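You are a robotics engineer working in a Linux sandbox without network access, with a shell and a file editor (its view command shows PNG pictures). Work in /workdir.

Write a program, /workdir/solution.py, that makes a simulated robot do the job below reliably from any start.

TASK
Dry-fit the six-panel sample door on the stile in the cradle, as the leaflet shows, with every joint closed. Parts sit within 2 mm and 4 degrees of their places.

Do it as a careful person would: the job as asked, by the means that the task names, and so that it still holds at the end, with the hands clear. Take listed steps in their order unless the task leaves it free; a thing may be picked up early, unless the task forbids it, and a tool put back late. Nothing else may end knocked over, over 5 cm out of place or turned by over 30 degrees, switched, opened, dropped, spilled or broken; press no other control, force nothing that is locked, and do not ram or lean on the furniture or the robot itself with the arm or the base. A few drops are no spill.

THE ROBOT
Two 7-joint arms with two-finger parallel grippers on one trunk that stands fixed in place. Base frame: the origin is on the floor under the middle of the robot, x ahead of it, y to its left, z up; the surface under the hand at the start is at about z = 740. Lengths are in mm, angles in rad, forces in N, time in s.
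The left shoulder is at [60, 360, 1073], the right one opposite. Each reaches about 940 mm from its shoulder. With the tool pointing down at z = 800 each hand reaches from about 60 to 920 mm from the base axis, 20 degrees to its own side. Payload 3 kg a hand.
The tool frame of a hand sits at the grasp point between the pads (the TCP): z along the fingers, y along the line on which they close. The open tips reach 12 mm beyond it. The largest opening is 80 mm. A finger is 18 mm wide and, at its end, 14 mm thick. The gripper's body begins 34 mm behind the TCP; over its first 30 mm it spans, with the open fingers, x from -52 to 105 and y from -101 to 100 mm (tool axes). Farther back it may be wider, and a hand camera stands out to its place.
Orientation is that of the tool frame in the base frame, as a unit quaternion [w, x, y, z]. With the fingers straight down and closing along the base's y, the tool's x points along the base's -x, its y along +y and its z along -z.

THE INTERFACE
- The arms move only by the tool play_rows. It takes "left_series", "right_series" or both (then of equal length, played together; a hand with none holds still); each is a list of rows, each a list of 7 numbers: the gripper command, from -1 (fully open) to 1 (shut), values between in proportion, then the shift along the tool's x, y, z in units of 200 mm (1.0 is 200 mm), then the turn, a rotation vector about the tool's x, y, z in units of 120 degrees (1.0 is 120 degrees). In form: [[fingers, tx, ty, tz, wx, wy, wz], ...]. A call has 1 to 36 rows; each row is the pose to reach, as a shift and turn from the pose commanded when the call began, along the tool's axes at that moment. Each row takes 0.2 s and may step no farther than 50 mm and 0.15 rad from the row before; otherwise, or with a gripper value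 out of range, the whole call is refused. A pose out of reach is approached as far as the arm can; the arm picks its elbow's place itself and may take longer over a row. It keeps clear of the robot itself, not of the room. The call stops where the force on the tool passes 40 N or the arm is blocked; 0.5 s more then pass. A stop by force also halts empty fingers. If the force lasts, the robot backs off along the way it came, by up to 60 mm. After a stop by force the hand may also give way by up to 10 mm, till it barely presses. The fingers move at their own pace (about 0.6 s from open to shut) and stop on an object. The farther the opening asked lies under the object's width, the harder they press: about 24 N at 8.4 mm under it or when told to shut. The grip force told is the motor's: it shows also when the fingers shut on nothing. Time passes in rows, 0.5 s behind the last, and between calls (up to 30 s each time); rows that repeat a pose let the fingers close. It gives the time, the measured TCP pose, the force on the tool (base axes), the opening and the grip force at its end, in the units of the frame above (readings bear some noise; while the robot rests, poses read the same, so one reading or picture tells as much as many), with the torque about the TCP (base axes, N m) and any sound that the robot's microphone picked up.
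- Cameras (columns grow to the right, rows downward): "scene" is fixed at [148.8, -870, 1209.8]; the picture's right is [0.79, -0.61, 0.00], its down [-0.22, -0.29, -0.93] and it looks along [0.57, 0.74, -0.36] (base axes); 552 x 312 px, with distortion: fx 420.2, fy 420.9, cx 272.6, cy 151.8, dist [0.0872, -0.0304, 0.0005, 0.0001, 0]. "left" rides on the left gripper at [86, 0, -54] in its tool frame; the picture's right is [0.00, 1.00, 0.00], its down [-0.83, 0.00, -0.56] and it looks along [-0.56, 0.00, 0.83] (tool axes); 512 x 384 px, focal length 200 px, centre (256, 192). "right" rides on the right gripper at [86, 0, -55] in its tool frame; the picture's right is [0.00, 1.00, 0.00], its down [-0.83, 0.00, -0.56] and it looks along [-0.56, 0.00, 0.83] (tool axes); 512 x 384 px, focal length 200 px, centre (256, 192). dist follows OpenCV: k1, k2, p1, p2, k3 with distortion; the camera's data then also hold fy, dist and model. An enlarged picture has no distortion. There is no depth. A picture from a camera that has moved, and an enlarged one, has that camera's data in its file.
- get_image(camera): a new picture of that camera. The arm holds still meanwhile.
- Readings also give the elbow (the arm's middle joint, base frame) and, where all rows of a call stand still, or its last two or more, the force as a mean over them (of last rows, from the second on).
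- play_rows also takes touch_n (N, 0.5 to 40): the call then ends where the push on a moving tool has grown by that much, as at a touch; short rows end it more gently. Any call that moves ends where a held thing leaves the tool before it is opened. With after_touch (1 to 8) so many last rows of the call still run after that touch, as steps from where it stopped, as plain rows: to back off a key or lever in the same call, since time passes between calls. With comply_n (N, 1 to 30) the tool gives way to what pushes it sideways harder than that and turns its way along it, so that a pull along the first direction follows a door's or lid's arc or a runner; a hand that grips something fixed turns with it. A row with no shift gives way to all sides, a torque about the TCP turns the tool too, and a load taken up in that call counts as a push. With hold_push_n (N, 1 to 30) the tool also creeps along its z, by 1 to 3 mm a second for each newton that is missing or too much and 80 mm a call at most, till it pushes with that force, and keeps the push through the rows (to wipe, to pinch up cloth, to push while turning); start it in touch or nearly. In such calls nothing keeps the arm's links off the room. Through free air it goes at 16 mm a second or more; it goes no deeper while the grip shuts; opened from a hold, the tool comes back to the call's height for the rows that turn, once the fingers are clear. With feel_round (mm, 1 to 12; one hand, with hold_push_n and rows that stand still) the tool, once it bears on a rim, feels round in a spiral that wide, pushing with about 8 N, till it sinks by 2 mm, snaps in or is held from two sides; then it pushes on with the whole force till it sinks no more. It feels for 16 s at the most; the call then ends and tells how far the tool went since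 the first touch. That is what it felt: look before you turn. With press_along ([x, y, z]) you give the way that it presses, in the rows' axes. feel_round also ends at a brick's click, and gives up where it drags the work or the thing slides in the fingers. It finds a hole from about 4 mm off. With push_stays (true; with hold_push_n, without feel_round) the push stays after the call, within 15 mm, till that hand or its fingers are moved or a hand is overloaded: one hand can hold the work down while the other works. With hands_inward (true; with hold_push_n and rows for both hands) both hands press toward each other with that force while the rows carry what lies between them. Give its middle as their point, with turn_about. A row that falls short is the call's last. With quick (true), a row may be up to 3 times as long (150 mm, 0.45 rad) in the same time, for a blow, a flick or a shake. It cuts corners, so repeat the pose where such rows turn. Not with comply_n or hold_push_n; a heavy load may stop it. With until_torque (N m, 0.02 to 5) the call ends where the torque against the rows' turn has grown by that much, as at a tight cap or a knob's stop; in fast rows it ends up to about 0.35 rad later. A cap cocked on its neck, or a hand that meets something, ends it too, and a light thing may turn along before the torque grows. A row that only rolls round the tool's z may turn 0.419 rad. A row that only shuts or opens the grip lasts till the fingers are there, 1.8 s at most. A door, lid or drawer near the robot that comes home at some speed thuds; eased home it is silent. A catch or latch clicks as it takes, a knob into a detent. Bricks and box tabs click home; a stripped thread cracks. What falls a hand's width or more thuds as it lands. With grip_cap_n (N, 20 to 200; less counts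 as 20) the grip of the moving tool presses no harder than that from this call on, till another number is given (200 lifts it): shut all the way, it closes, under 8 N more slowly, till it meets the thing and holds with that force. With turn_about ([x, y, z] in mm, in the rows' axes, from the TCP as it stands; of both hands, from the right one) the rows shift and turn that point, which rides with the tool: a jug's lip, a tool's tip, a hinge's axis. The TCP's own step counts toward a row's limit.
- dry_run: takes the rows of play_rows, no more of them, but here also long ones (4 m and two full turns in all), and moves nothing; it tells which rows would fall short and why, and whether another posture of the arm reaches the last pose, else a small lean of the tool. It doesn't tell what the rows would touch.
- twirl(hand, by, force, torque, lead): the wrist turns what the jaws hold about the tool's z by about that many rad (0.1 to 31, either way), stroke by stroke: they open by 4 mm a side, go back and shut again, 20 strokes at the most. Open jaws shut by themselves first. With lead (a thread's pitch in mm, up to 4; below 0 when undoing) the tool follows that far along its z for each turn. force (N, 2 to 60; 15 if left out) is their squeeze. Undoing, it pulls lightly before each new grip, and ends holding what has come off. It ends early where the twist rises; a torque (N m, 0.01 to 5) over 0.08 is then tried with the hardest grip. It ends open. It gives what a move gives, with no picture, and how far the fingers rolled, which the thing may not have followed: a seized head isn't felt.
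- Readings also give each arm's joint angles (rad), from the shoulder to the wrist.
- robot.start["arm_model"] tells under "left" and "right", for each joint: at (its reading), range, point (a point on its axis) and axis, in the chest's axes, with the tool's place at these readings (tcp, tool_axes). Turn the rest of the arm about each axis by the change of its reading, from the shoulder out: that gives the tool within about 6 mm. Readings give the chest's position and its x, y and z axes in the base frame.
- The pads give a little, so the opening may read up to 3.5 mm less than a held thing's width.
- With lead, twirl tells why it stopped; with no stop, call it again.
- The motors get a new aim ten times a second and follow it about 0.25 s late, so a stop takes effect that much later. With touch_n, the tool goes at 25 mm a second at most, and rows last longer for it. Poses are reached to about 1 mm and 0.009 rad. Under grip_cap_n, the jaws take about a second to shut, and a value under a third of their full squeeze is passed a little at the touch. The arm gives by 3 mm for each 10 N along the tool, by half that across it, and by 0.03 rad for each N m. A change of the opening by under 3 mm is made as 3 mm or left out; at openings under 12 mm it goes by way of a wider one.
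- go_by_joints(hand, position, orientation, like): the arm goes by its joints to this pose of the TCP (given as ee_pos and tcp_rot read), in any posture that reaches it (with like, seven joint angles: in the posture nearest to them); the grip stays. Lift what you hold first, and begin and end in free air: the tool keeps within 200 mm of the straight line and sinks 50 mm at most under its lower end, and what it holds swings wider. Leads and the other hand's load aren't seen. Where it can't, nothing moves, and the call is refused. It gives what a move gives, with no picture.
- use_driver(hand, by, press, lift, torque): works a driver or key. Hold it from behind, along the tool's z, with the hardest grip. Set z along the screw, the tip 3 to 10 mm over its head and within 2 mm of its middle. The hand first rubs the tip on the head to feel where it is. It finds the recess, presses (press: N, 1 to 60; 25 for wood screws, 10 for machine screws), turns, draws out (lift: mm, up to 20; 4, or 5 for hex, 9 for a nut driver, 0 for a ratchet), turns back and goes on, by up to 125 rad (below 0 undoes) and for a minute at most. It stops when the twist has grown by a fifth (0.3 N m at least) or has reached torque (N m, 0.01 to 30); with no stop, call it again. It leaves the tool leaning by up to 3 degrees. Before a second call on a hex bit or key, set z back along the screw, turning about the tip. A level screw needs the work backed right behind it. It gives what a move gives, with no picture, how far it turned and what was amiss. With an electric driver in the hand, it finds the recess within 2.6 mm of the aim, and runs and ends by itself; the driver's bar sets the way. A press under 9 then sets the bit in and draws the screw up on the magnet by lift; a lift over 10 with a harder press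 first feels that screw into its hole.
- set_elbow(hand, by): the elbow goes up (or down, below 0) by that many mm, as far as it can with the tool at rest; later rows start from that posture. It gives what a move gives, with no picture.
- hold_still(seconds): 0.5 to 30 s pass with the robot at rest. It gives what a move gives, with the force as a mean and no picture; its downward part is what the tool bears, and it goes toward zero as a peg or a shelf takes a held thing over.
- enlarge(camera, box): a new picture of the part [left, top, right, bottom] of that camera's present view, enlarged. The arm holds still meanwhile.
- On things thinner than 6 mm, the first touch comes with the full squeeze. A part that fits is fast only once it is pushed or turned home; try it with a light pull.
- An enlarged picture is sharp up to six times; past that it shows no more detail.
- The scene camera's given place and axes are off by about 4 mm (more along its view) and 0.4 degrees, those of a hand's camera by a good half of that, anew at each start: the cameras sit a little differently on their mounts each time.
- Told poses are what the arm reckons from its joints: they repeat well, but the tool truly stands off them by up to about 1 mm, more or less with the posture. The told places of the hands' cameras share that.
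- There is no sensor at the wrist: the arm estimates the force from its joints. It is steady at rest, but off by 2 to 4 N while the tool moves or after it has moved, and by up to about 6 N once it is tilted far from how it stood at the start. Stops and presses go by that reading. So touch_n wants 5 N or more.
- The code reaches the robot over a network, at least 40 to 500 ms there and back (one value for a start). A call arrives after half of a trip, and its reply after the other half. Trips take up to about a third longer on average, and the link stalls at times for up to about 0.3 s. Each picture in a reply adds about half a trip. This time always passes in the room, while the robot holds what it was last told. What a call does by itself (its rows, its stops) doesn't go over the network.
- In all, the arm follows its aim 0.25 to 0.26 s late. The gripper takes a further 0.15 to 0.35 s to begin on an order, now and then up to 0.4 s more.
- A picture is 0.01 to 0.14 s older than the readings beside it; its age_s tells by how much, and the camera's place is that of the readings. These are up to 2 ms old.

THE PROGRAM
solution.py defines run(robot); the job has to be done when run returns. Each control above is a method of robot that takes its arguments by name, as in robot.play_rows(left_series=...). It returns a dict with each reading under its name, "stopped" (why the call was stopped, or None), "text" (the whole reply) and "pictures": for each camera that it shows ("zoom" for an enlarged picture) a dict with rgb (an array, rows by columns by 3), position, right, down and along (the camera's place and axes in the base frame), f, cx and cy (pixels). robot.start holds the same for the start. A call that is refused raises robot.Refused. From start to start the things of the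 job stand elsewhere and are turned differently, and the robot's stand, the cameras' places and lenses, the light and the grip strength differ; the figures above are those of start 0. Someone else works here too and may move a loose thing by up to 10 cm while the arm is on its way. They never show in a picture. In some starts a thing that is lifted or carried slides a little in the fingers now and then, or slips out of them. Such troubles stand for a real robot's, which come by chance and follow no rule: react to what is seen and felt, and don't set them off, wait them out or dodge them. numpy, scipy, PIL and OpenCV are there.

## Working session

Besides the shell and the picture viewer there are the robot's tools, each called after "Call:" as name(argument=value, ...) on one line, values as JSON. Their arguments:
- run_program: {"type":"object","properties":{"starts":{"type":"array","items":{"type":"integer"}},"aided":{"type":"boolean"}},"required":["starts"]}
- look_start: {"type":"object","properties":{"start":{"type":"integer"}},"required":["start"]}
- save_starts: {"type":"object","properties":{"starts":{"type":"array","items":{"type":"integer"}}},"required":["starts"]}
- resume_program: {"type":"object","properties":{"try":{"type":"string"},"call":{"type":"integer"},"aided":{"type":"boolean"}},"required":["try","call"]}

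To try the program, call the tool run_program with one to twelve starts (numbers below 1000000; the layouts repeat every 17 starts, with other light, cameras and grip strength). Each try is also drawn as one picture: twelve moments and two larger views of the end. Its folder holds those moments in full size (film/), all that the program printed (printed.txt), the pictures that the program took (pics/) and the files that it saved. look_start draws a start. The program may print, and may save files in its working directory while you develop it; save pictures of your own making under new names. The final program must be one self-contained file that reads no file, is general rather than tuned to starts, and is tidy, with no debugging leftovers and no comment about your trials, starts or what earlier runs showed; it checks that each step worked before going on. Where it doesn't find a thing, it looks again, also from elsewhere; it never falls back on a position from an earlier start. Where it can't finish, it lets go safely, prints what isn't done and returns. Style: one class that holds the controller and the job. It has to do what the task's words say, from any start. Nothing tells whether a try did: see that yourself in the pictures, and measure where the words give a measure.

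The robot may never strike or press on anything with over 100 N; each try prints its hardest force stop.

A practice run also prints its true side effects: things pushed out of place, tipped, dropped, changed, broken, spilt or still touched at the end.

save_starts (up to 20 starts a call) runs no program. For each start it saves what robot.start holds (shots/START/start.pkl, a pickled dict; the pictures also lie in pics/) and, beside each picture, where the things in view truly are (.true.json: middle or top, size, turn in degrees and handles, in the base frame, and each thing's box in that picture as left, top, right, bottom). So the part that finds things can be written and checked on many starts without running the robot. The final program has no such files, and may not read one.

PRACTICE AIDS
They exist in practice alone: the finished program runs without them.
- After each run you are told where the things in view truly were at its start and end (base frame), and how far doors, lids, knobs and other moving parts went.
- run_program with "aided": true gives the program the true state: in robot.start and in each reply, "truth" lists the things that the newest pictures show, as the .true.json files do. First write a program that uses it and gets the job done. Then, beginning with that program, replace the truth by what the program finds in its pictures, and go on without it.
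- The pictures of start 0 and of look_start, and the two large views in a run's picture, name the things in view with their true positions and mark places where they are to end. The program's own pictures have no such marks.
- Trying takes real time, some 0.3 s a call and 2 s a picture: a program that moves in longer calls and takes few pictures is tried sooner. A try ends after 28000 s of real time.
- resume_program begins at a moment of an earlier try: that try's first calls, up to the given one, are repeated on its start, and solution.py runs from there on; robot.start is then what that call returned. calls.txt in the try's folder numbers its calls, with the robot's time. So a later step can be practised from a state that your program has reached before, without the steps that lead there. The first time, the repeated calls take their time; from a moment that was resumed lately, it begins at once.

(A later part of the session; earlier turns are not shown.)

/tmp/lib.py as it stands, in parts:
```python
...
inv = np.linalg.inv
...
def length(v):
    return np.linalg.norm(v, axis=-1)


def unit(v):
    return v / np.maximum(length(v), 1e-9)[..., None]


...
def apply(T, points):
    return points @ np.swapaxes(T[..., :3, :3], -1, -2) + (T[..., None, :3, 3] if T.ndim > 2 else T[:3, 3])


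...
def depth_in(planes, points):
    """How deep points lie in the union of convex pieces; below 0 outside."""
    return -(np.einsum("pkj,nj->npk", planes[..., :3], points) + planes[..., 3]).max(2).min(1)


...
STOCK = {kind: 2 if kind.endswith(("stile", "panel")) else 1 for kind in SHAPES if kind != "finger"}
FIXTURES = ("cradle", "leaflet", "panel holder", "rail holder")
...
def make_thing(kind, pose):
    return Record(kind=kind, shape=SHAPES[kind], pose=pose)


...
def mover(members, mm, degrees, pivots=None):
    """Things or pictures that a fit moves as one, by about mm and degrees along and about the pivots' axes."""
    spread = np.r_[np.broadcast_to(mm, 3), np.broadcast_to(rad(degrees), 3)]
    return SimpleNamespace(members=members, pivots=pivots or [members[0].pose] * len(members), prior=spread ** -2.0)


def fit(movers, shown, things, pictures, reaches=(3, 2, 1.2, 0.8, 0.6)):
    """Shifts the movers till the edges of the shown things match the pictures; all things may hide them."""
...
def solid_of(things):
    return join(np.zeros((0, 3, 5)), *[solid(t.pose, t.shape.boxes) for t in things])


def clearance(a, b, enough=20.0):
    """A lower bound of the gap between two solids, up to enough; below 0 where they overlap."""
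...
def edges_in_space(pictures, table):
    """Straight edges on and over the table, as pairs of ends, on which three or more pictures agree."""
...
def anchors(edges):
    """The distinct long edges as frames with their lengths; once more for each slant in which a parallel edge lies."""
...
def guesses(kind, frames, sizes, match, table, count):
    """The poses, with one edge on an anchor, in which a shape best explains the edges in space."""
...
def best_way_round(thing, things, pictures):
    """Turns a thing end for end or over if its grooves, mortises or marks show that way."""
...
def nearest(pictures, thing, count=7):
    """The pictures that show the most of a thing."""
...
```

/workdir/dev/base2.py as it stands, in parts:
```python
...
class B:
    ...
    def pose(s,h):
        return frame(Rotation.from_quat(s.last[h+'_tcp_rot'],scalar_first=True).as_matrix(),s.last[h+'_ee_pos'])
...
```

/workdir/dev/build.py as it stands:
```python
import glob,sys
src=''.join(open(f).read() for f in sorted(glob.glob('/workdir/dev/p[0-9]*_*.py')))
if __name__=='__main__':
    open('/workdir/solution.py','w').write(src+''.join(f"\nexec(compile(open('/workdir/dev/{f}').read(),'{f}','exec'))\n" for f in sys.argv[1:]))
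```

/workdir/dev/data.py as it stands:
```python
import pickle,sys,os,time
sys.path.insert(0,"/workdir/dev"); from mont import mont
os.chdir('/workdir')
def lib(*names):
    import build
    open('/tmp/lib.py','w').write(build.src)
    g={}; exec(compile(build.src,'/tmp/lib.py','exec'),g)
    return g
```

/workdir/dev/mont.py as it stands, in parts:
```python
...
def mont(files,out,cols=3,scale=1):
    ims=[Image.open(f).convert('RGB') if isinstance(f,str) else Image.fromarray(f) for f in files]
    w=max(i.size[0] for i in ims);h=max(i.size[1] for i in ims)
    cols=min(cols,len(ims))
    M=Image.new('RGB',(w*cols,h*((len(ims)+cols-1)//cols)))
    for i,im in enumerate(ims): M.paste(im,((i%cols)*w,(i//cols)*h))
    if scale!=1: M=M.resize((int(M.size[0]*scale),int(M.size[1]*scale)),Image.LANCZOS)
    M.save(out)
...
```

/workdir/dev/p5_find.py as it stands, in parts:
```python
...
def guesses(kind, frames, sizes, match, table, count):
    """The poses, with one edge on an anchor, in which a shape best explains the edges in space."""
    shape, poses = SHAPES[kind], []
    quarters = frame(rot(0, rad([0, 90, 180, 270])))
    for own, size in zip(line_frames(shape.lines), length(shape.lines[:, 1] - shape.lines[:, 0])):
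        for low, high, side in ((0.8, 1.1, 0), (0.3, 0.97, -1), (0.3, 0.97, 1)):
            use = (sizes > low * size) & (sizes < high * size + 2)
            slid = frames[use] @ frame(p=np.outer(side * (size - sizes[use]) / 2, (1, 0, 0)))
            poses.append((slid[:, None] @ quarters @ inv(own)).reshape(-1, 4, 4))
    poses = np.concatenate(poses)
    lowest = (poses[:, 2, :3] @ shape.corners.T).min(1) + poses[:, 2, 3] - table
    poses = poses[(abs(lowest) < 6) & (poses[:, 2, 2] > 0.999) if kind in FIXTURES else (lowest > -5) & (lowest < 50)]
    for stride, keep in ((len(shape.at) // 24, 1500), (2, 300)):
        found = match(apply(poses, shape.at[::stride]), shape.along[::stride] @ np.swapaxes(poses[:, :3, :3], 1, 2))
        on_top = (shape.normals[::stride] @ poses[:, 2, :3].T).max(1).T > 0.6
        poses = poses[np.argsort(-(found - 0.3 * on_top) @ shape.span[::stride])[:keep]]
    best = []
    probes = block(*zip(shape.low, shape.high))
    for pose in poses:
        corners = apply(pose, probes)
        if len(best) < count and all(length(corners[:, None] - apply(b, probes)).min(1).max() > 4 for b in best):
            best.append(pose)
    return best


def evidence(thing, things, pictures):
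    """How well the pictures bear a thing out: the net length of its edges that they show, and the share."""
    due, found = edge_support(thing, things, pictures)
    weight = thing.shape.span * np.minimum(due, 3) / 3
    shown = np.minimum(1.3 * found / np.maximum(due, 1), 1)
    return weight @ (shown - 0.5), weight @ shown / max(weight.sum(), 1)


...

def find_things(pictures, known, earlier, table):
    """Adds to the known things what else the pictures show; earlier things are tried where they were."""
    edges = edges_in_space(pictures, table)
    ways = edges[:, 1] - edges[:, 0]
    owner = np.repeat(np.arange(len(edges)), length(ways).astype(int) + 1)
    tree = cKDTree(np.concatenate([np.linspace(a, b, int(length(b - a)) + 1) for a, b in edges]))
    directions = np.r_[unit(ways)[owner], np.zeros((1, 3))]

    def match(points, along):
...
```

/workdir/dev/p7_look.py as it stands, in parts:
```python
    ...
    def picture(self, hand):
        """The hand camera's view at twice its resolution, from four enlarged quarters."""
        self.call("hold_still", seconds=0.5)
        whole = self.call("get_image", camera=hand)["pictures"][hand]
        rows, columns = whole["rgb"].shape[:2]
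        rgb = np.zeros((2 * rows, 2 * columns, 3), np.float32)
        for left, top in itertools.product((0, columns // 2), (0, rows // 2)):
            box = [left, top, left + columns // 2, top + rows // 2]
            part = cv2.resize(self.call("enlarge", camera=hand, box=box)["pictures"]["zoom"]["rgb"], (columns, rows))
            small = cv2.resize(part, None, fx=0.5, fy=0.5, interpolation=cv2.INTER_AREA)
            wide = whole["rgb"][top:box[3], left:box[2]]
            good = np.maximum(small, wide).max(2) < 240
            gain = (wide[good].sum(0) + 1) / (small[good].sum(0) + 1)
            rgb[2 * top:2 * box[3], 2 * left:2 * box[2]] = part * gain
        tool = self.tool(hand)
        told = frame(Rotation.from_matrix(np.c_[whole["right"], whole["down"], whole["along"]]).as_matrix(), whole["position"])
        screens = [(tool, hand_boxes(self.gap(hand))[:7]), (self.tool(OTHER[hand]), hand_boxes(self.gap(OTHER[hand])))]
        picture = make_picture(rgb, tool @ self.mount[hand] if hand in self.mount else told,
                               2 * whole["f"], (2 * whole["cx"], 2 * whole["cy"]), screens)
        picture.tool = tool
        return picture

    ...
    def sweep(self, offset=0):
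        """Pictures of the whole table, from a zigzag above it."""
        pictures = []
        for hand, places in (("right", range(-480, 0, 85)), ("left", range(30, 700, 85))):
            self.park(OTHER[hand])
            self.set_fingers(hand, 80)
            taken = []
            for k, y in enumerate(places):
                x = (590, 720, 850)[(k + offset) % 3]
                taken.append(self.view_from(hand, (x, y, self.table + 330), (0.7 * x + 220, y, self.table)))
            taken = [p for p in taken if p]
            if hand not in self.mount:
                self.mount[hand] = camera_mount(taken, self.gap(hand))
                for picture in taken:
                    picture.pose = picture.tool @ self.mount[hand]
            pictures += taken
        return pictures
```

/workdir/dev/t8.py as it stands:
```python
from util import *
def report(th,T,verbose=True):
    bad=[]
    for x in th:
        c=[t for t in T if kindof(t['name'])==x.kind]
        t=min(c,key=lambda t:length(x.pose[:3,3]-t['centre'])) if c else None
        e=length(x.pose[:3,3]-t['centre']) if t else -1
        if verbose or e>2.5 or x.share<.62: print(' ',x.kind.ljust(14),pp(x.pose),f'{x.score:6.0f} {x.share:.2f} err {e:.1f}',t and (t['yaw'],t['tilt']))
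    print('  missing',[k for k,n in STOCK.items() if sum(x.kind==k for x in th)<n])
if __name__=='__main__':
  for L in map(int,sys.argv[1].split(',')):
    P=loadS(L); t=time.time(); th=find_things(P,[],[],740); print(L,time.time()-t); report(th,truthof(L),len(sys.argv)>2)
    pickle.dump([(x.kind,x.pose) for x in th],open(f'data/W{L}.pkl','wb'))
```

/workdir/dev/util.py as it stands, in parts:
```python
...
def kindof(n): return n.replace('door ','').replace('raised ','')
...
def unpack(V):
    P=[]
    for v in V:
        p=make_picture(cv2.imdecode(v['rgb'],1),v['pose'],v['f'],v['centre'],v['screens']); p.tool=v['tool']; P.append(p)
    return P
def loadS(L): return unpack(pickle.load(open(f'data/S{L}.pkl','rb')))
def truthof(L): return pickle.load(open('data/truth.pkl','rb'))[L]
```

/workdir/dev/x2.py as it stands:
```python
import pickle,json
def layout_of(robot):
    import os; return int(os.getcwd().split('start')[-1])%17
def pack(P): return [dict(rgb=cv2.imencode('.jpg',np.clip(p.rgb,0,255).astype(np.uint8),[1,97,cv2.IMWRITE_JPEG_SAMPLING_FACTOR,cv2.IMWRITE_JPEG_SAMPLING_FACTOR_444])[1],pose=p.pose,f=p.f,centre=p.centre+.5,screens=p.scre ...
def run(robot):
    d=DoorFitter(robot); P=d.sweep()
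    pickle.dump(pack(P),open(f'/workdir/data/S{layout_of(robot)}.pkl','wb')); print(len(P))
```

```bash
cd /workdir/dev; python3 - <<'E'
from util import *
P=loadS(0)
mont([cv2.resize(np.clip(p.rgb,0,255).astype(np.uint8),None,fx=.5,fy=.5,interpolation=cv2.INTER_AREA) for p in P[:12]],'pics/a.png',3,1)
print([p.pose[:3,3].round() for p in P])
E
```

```text
[array([ 589., -480., 1067.]), array([ 719., -396., 1067.]), array([ 849., -309., 1067.]), array([ 589., -224., 1066.]), array([ 719., -139., 1066.]), array([ 849.,  -55., 1066.]), array([ 587.,   27., 1068.]), array([ 717.,  112., 1069.]), array([ 847.,  197., 1069.]), array([ 589.,  280., 1068.]), array([ 719.,  366., 1069.]), array([ 848.,  451., 1069.]), array([ 589.,  536., 1069.]), array([ 719.,  621., 1068.])]
```

View /workdir/pics/a.png

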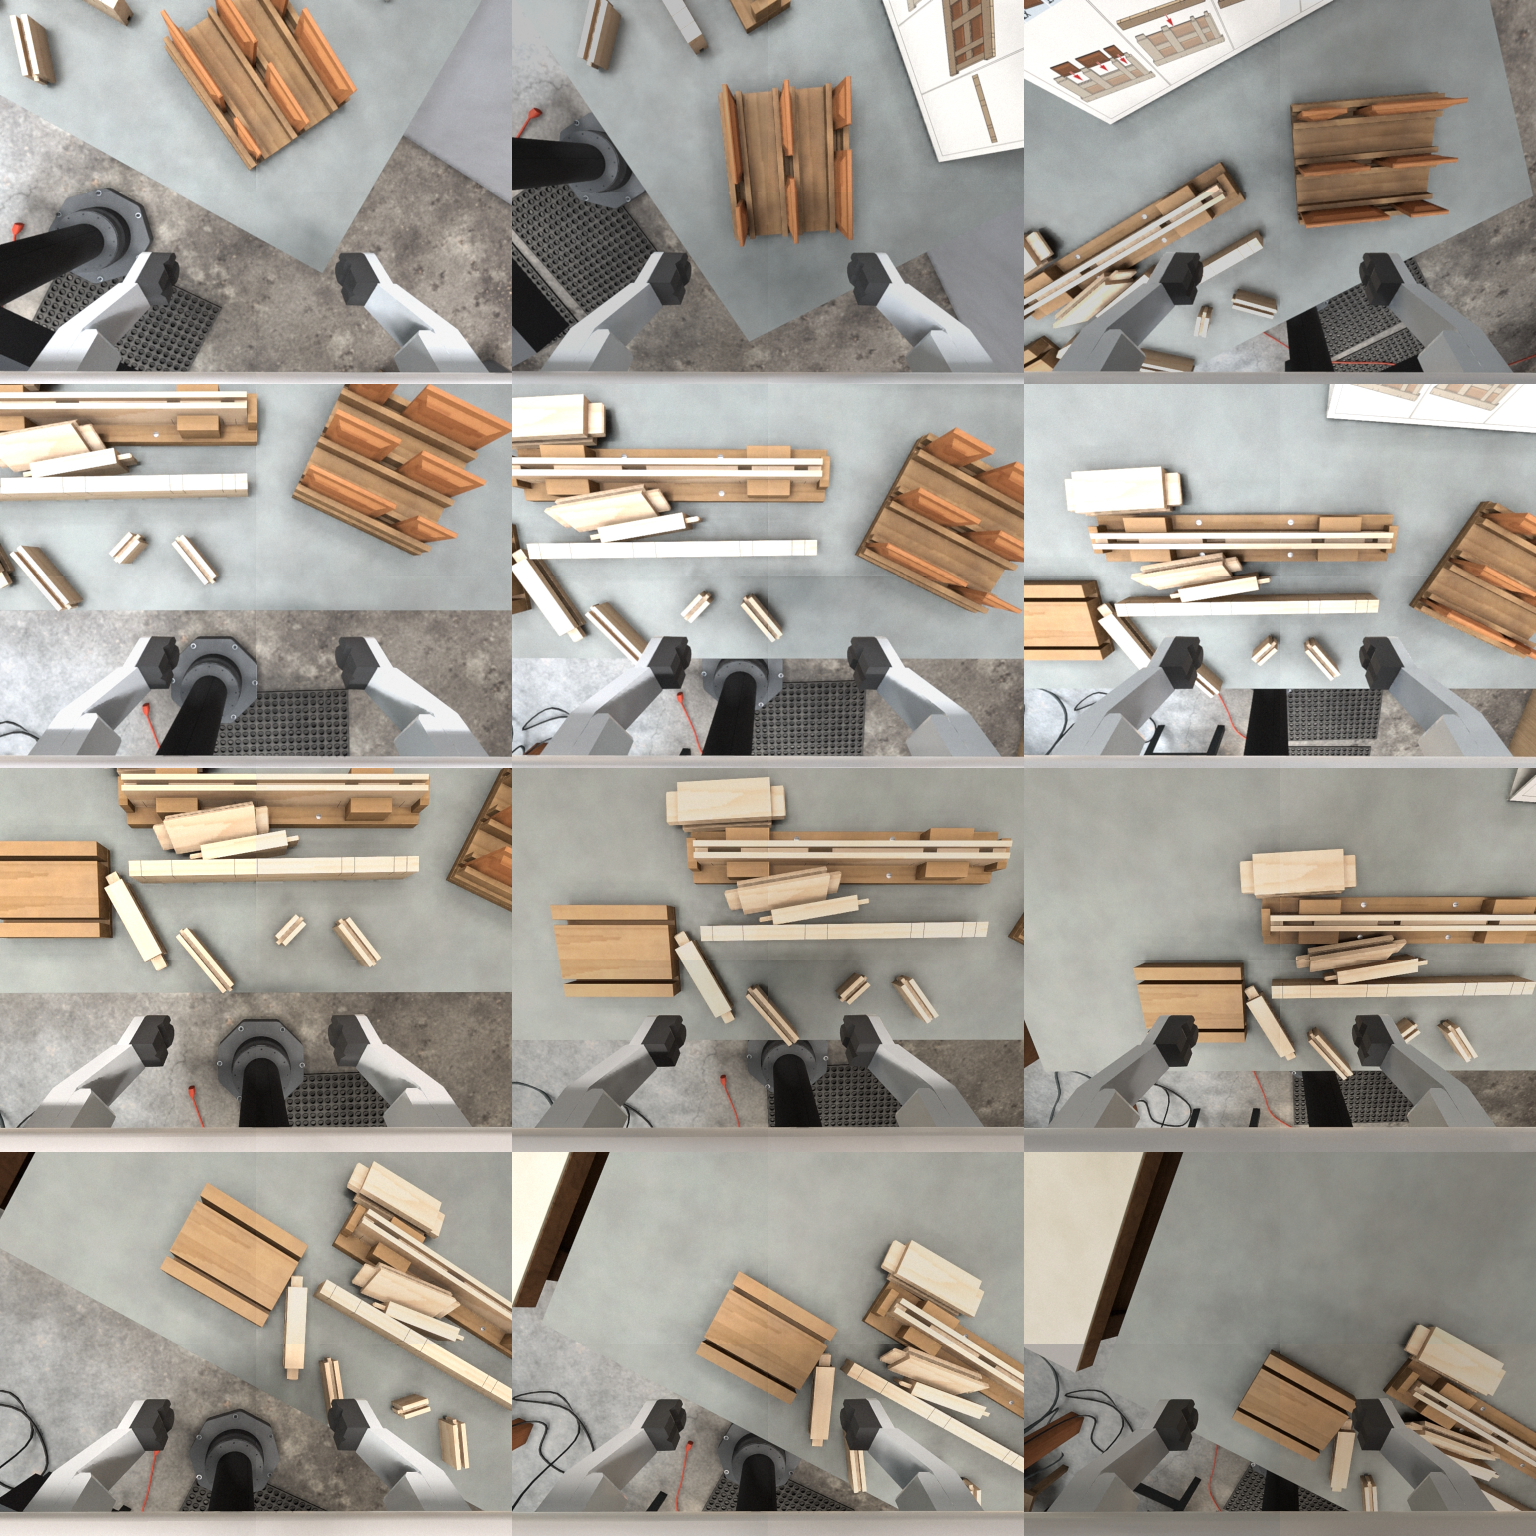

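```bash
cd /workdir/dev; cat > t9.py <<'E'
from util import *
L=int(sys.argv[1]); P=loadS(L); T=truthof(L)
edges=edges_in_space(P,740)
ways = edges[:, 1] - edges[:, 0]
owner = np.repeat(np.arange(len(edges)), length(ways).astype(int) + 1)
tree = cKDTree(np.concatenate([np.linspace(a, b, int(length(b - a)) + 1) for a, b in edges]))
directions = np.r_[unit(ways)[owner], np.zeros((1, 3))]
def match(points, along):
    distance, index = tree.query(points, distance_upper_bound=3)
    return np.clip(1.4 - distance / 2.2, 0, 1) * (abs((directions[index] * along).sum(-1)) > 0.98)
fr=anchors(edges); print(len(fr[0]))
for t in T:
    k=kindof(t['name'])
    g=guesses(k,*fr,match,740,60); d=[length(x[:3,3]-t['centre']) for x in g]
    i=next((i for i,x in enumerate(d) if x<5),int(np.argmin(d)))
    th=make_thing(k,g[i]); v=nearest(P,th); fit([mover([th],3,2)],[th],[],v,(2.5,1.5,1,.7)); s=best_way_round(th,[],v)
    print(k.ljust(14),i,f'{d[i]:.1f} {length(th.pose[:3,3]-t["centre"]):.1f} {s[0]:.0f} {s[1]:.2f}')
E
python3 t9.py 0; python3 t8.py 0 v
```

```text
2008
stile          49 100.9 100.4 153 0.56
bottom rail    0 1.8 1.7 165 0.64
lock rail      15 2.0 1.5 221 0.70
frieze rail    48 2.9 2.3 150 0.61
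top rail       48 75.5 75.7 -17 0.48
medium panel   12 2.0 1.9 90 0.59
medium panel   18 1.6 1.6 86 0.59
medium muntin  21 2.1 1.8 249 0.83
long panel     7 1.6 1.6 166 0.62
long panel     42 2.6 2.2 120 0.61
long muntin    4 2.7 2.2 290 0.85
short panel    53 1.8 1.6 104 0.64
short panel    34 60.0 59.9 -106 0.35
short muntin   11 1.4 1.3 171 0.82
stile          10 1.5 0.8 485 0.67
rail holder    0 2.5 2.3 541 0.77
panel holder   0 3.3 2.6 460 0.61
0 22.94799566268921
  stile           819.15    0.60  767.80  -90.18    0.12    0.20    714 0.77 err 1.1 (-90.0, 0)
  rail holder     679.13  346.14  752.39  -90.11    0.35   -0.39    562 0.78 err 2.2 (-90.0, 0)
  panel holder    741.00 -421.01  752.12 -115.25   -0.05    0.15    474 0.62 err 2.4 (-115.0, 0)
  cradle          819.30    0.11  766.94  -90.12    0.02    0.80    697 0.77 err -1.0 None
  long muntin     573.10  104.72  751.17   39.26    0.38    0.84    296 0.85 err 2.2 (-141.0, 0)
  short muntin    619.43  -25.55  751.93  -43.96    0.55   -0.51    171 0.82 err 1.3 (136.0, 0)
  bottom rail     886.59  171.42  755.55 -177.16  -11.14  -90.24    184 0.65 err 1.6 (-177.0, 90)
  long panel      692.37 -347.65  777.58 -115.23    0.18    0.04    158 0.64 err 1.6 (-115.0, 0)
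  medium panel    715.42 -475.38  776.93 -115.20   -0.05   -0.45    149 0.68 err 2.2 (-115.0, 0)
  leaflet         423.77 -321.16  872.33   89.98    0.03    0.37    128 0.69 err -1.0 None
  medium panel    766.77 -366.66  777.17   64.90   -0.21   -0.03    126 0.65 err 2.0 (-115.0, 0)
  missing ['stile', 'lock rail', 'frieze rail', 'top rail', 'medium muntin', 'long panel', 'short panel']
```

```bash
cd /workdir/dev; python3 - <<'E'
s=open('p5_find.py').read()
i=s.index('def find_things')
s=s[:i]+'''def edge_matcher(edges):
    """A function that tells how well points with directions lie on the edges."""
    ways = edges[:, 1] - edges[:, 0]
    owner = np.repeat(np.arange(len(edges)), length(ways).astype(int) + 1)
    tree = cKDTree(np.concatenate([np.linspace(a, b, int(length(b - a)) + 1) for a, b in edges]))
    directions = np.r_[unit(ways)[owner], np.zeros((1, 3))]

    def match(points, along):
        distance, index = tree.query(points, distance_upper_bound=3)
        return np.clip(1.4 - distance / 2.2, 0, 1) * (abs((directions[index] * along).sum(-1)) > 0.98)
    return match


def unexplained(edges, things):
    """The edges that don't lie on any of the things."""
    points = np.linspace(edges[:, 0], edges[:, 1], 5, axis=1)
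    for thing in things:
        inside = depth_in(thing.shape.planes, apply(inv(thing.pose), points.reshape(-1, 3))) > -2
        points = points[inside.reshape(-1, 5).sum(1) < 4]
    return points[:, ::4]


def adjust(things, pictures, reaches=(2, 1.5, 1, 0.7)):
    """Fits things and cameras together."""
    movers = [mover([t], 2, 1) for t in things] + [mover([p], 0.4, 0.06) for p in pictures]
    for hand in {p.hand for p in pictures}:
        own = [p for p in pictures if p.hand == hand]
        movers.append(mover(own, 0.4, 0.2, [p.tool for p in own]))
    fit(movers, things, things, pictures, reaches)


def find_things(pictures, known, earlier, table):
    """Adds to the known things what else the pictures show; earlier things are tried where they were."""
    things = list(known)

    def lacking(kind):
        return sum(t.kind == kind for t in things) < STOCK[kind]

    def wanted(thing):
        return lacking(thing.kind) and clearance(solid_of([thing]), solid_of(things)) > -3

    def take_best(pool, least):
        while pool := [t for t in pool if wanted(t)]:
            best = max(pool, key=lambda t: t.score)
            if best.judged == len(things):
                pool.remove(best)
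                if best.score > 30 and best.share > least:
                    things.append(best)
            else:
                views = nearest(pictures, best)
                fit([mover([best], 3, 2)], [best], things, views, (2.5, 1.5, 1, 0.7))
                best.score, best.share = best_way_round(best, things, views)
                best.judged = len(things)

    for kinds, least in ((("stile",) + FIXTURES, 0.6), (("stile",) + FIXTURES, 0.66), (STOCK, 0.72), (STOCK, 0.66), (STOCK, 0.58)):
        if not any(map(lacking, kinds)):
            continue
        edges = unexplained(edges_in_space(pictures, table), things)
        match, frames, count = edge_matcher(edges), anchors(edges), len(things)
        pool = [make_thing(kind, pose) for kind in kinds if lacking(kind)
                for pose in guesses(kind, *frames, match, table, 8 * STOCK[kind]) + [t.pose for t in earlier if t.kind == kind]]
        for thing in pool:
            found = match(apply(thing.pose, thing.shape.at), thing.shape.along @ thing.pose[:3, :3].T)
            thing.score, thing.judged = found @ thing.shape.span, None
        take_best(pool, least)
        if len(things) > count:
            adjust(things, pictures)
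    return things
'''
s=s.replace('''    poses = poses[(abs(lowest) < 6) & (poses[:, 2, 2] > 0.999) if kind in FIXTURES else (lowest > -5) & (lowest < 50)]
''','''    poses = poses[((abs(lowest) < 6) & (poses[:, 2, 2] > 0.999) if kind in FIXTURES else (lowest > -5) & (lowest < 50))
                  & (poses[:, 0, 3] > 480)]
''')
open('p5_find.py','w').write(s)
s=open('p7_look.py').read()
s=s.replace("picture.tool = tool\n","picture.hand, picture.tool = hand, tool\n")
open('p7_look.py','w').write(s)
s=open('util.py').read()
s=s.replace("p.tool=v['tool']; P.append(p)\n    return P\ndef loadS","p.tool=v['tool']; p.hand=v.get('hand','right' if len(P)<6 else 'left'); P.append(p)\n    return P\ndef loadS")
open('util.py','w').write(s)
s=open('t8.py').read()
s=s.replace("report(th,truthof(L)","[setattr(x,'share',evidence(x,th,nearest(P,x))[1]) for x in th]; report(th,truthof(L)")
open('t8.py','w').write(s)
E
python3 t8.py 0 v; python3 t8.py 13,15
```

```text
0 24.219636917114258
  stile           819.67   -0.14  766.97  -89.97   -0.02    0.42    714 0.87 err 1.1 (-90.0, 0)
  rail holder     679.38  344.83  752.74  -89.97    0.02   -0.09    562 0.97 err 1.4 (-90.0, 0)
  panel holder    741.60 -420.56  753.25 -115.13   -0.05    0.10    474 0.83 err 1.0 (-115.0, 0)
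  cradle          819.36   -0.14  766.86  -89.99   -0.01    0.65    697 0.91 err -1.0 None
  leaflet         727.83  819.98  869.21    0.08    0.22    1.50    109 0.78 err -1.0 None
  stile           711.61   -1.07  755.26  -89.09   -0.01 -179.86    691 0.93 err 1.4 (-89.0, 180)
  bottom rail     886.26  171.37  755.67 -177.05  -12.66  -90.04    418 0.84 err 1.6 (-177.0, 90)
  lock rail       769.19   89.79  762.74 -170.62   49.31  -90.03    406 0.90 err 1.5 (-171.0, 90)
  long muntin     573.50  103.77  751.97   39.33    0.10    0.63    340 0.91 err 1.2 (-141.0, 0)
  medium muntin   601.41 -130.35  751.97   38.52    0.21  179.94    287 0.89 err 1.2 (-141.0, 0)
  long panel      692.97 -347.72  778.10 -115.19   -0.15   -0.24    264 0.76 err 0.9 (-115.0, 0)
  medium panel    767.45 -366.23  777.81   64.74    0.14    0.23    224 0.77 err 1.3 (-115.0, 0)
  long panel      790.36 -493.13  778.08 -115.20   -0.13   -0.82    213 0.77 err 1.1 (-115.0, 0)
  medium panel    716.28 -474.92  778.26 -115.30   -0.27   -0.11    184 0.72 err 0.8 (-115.0, 0)
  short panel     641.99 -456.37  778.40 -115.34   -0.23   -0.36    173 0.77 err 0.7 (-115.0, 0)
  short panel     841.63 -384.69  777.99 -115.34   -0.35   -0.10    125 0.73 err 1.3 (-115.0, 0)
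  frieze rail     634.53  212.88  750.07  -62.43    0.87  -89.94    347 0.77 err 1.1 (-63.0, 90)
  top rail        742.54   43.55  753.89 -171.60  -89.50  -88.58    261 0.87 err 1.3 (116.0, 90)
  short muntin    619.56  -25.89  752.17  -43.82    0.35   -0.69    206 0.90 err 0.9 (136.0, 0)
  missing []
13 21.973381996154785
  missing []
15 18.759599685668945
  missing []
```

```bash
cd /workdir/dev; python3 - <<'E'
s=open('p5_find.py').read()
s=s.replace('''    poses = poses[((abs(lowest) < 6) & (poses[:, 2, 2] > 0.999) if kind in FIXTURES else (lowest > -5) & (lowest < 50))
                  & (poses[:, 0, 3] > 480)]
''','''    poses = poses[(abs(lowest) < 6) & (poses[:, 2, 2] > 0.999) if kind in FIXTURES else (lowest > -5) & (lowest < 50)]
    if kind == "leaflet":
        poses = poses[(poses[:, 0, 1] > 0.8) & (poses[:, 0, 3] > 800)]   # at the back, facing the robot
''')
open('p5_find.py','w').write(s)
s=open('p7_look.py').read()
s=s.replace('range(-480, 0, 85)), ("left", range(30, 700, 85)','range(-565, 0, 85)), ("left", range(30, 750, 85)')
open('p7_look.py','w').write(s)
s=open('x2.py').read()
s=s.replace("tool=p.tool)","tool=p.tool,hand=p.hand)").replace("; print(len(P))","")
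open('x2.py','w').write(s)
s=open('t8.py').read()
s=s.replace("if verbose or e>2.5 or x.share<.62","if verbose or e>2.8 or x.share<.66 or x.kind=='leaflet'")
open('t8.py','w').write(s)
E
python3 build.py x2.py
```

```text
(no output)
```

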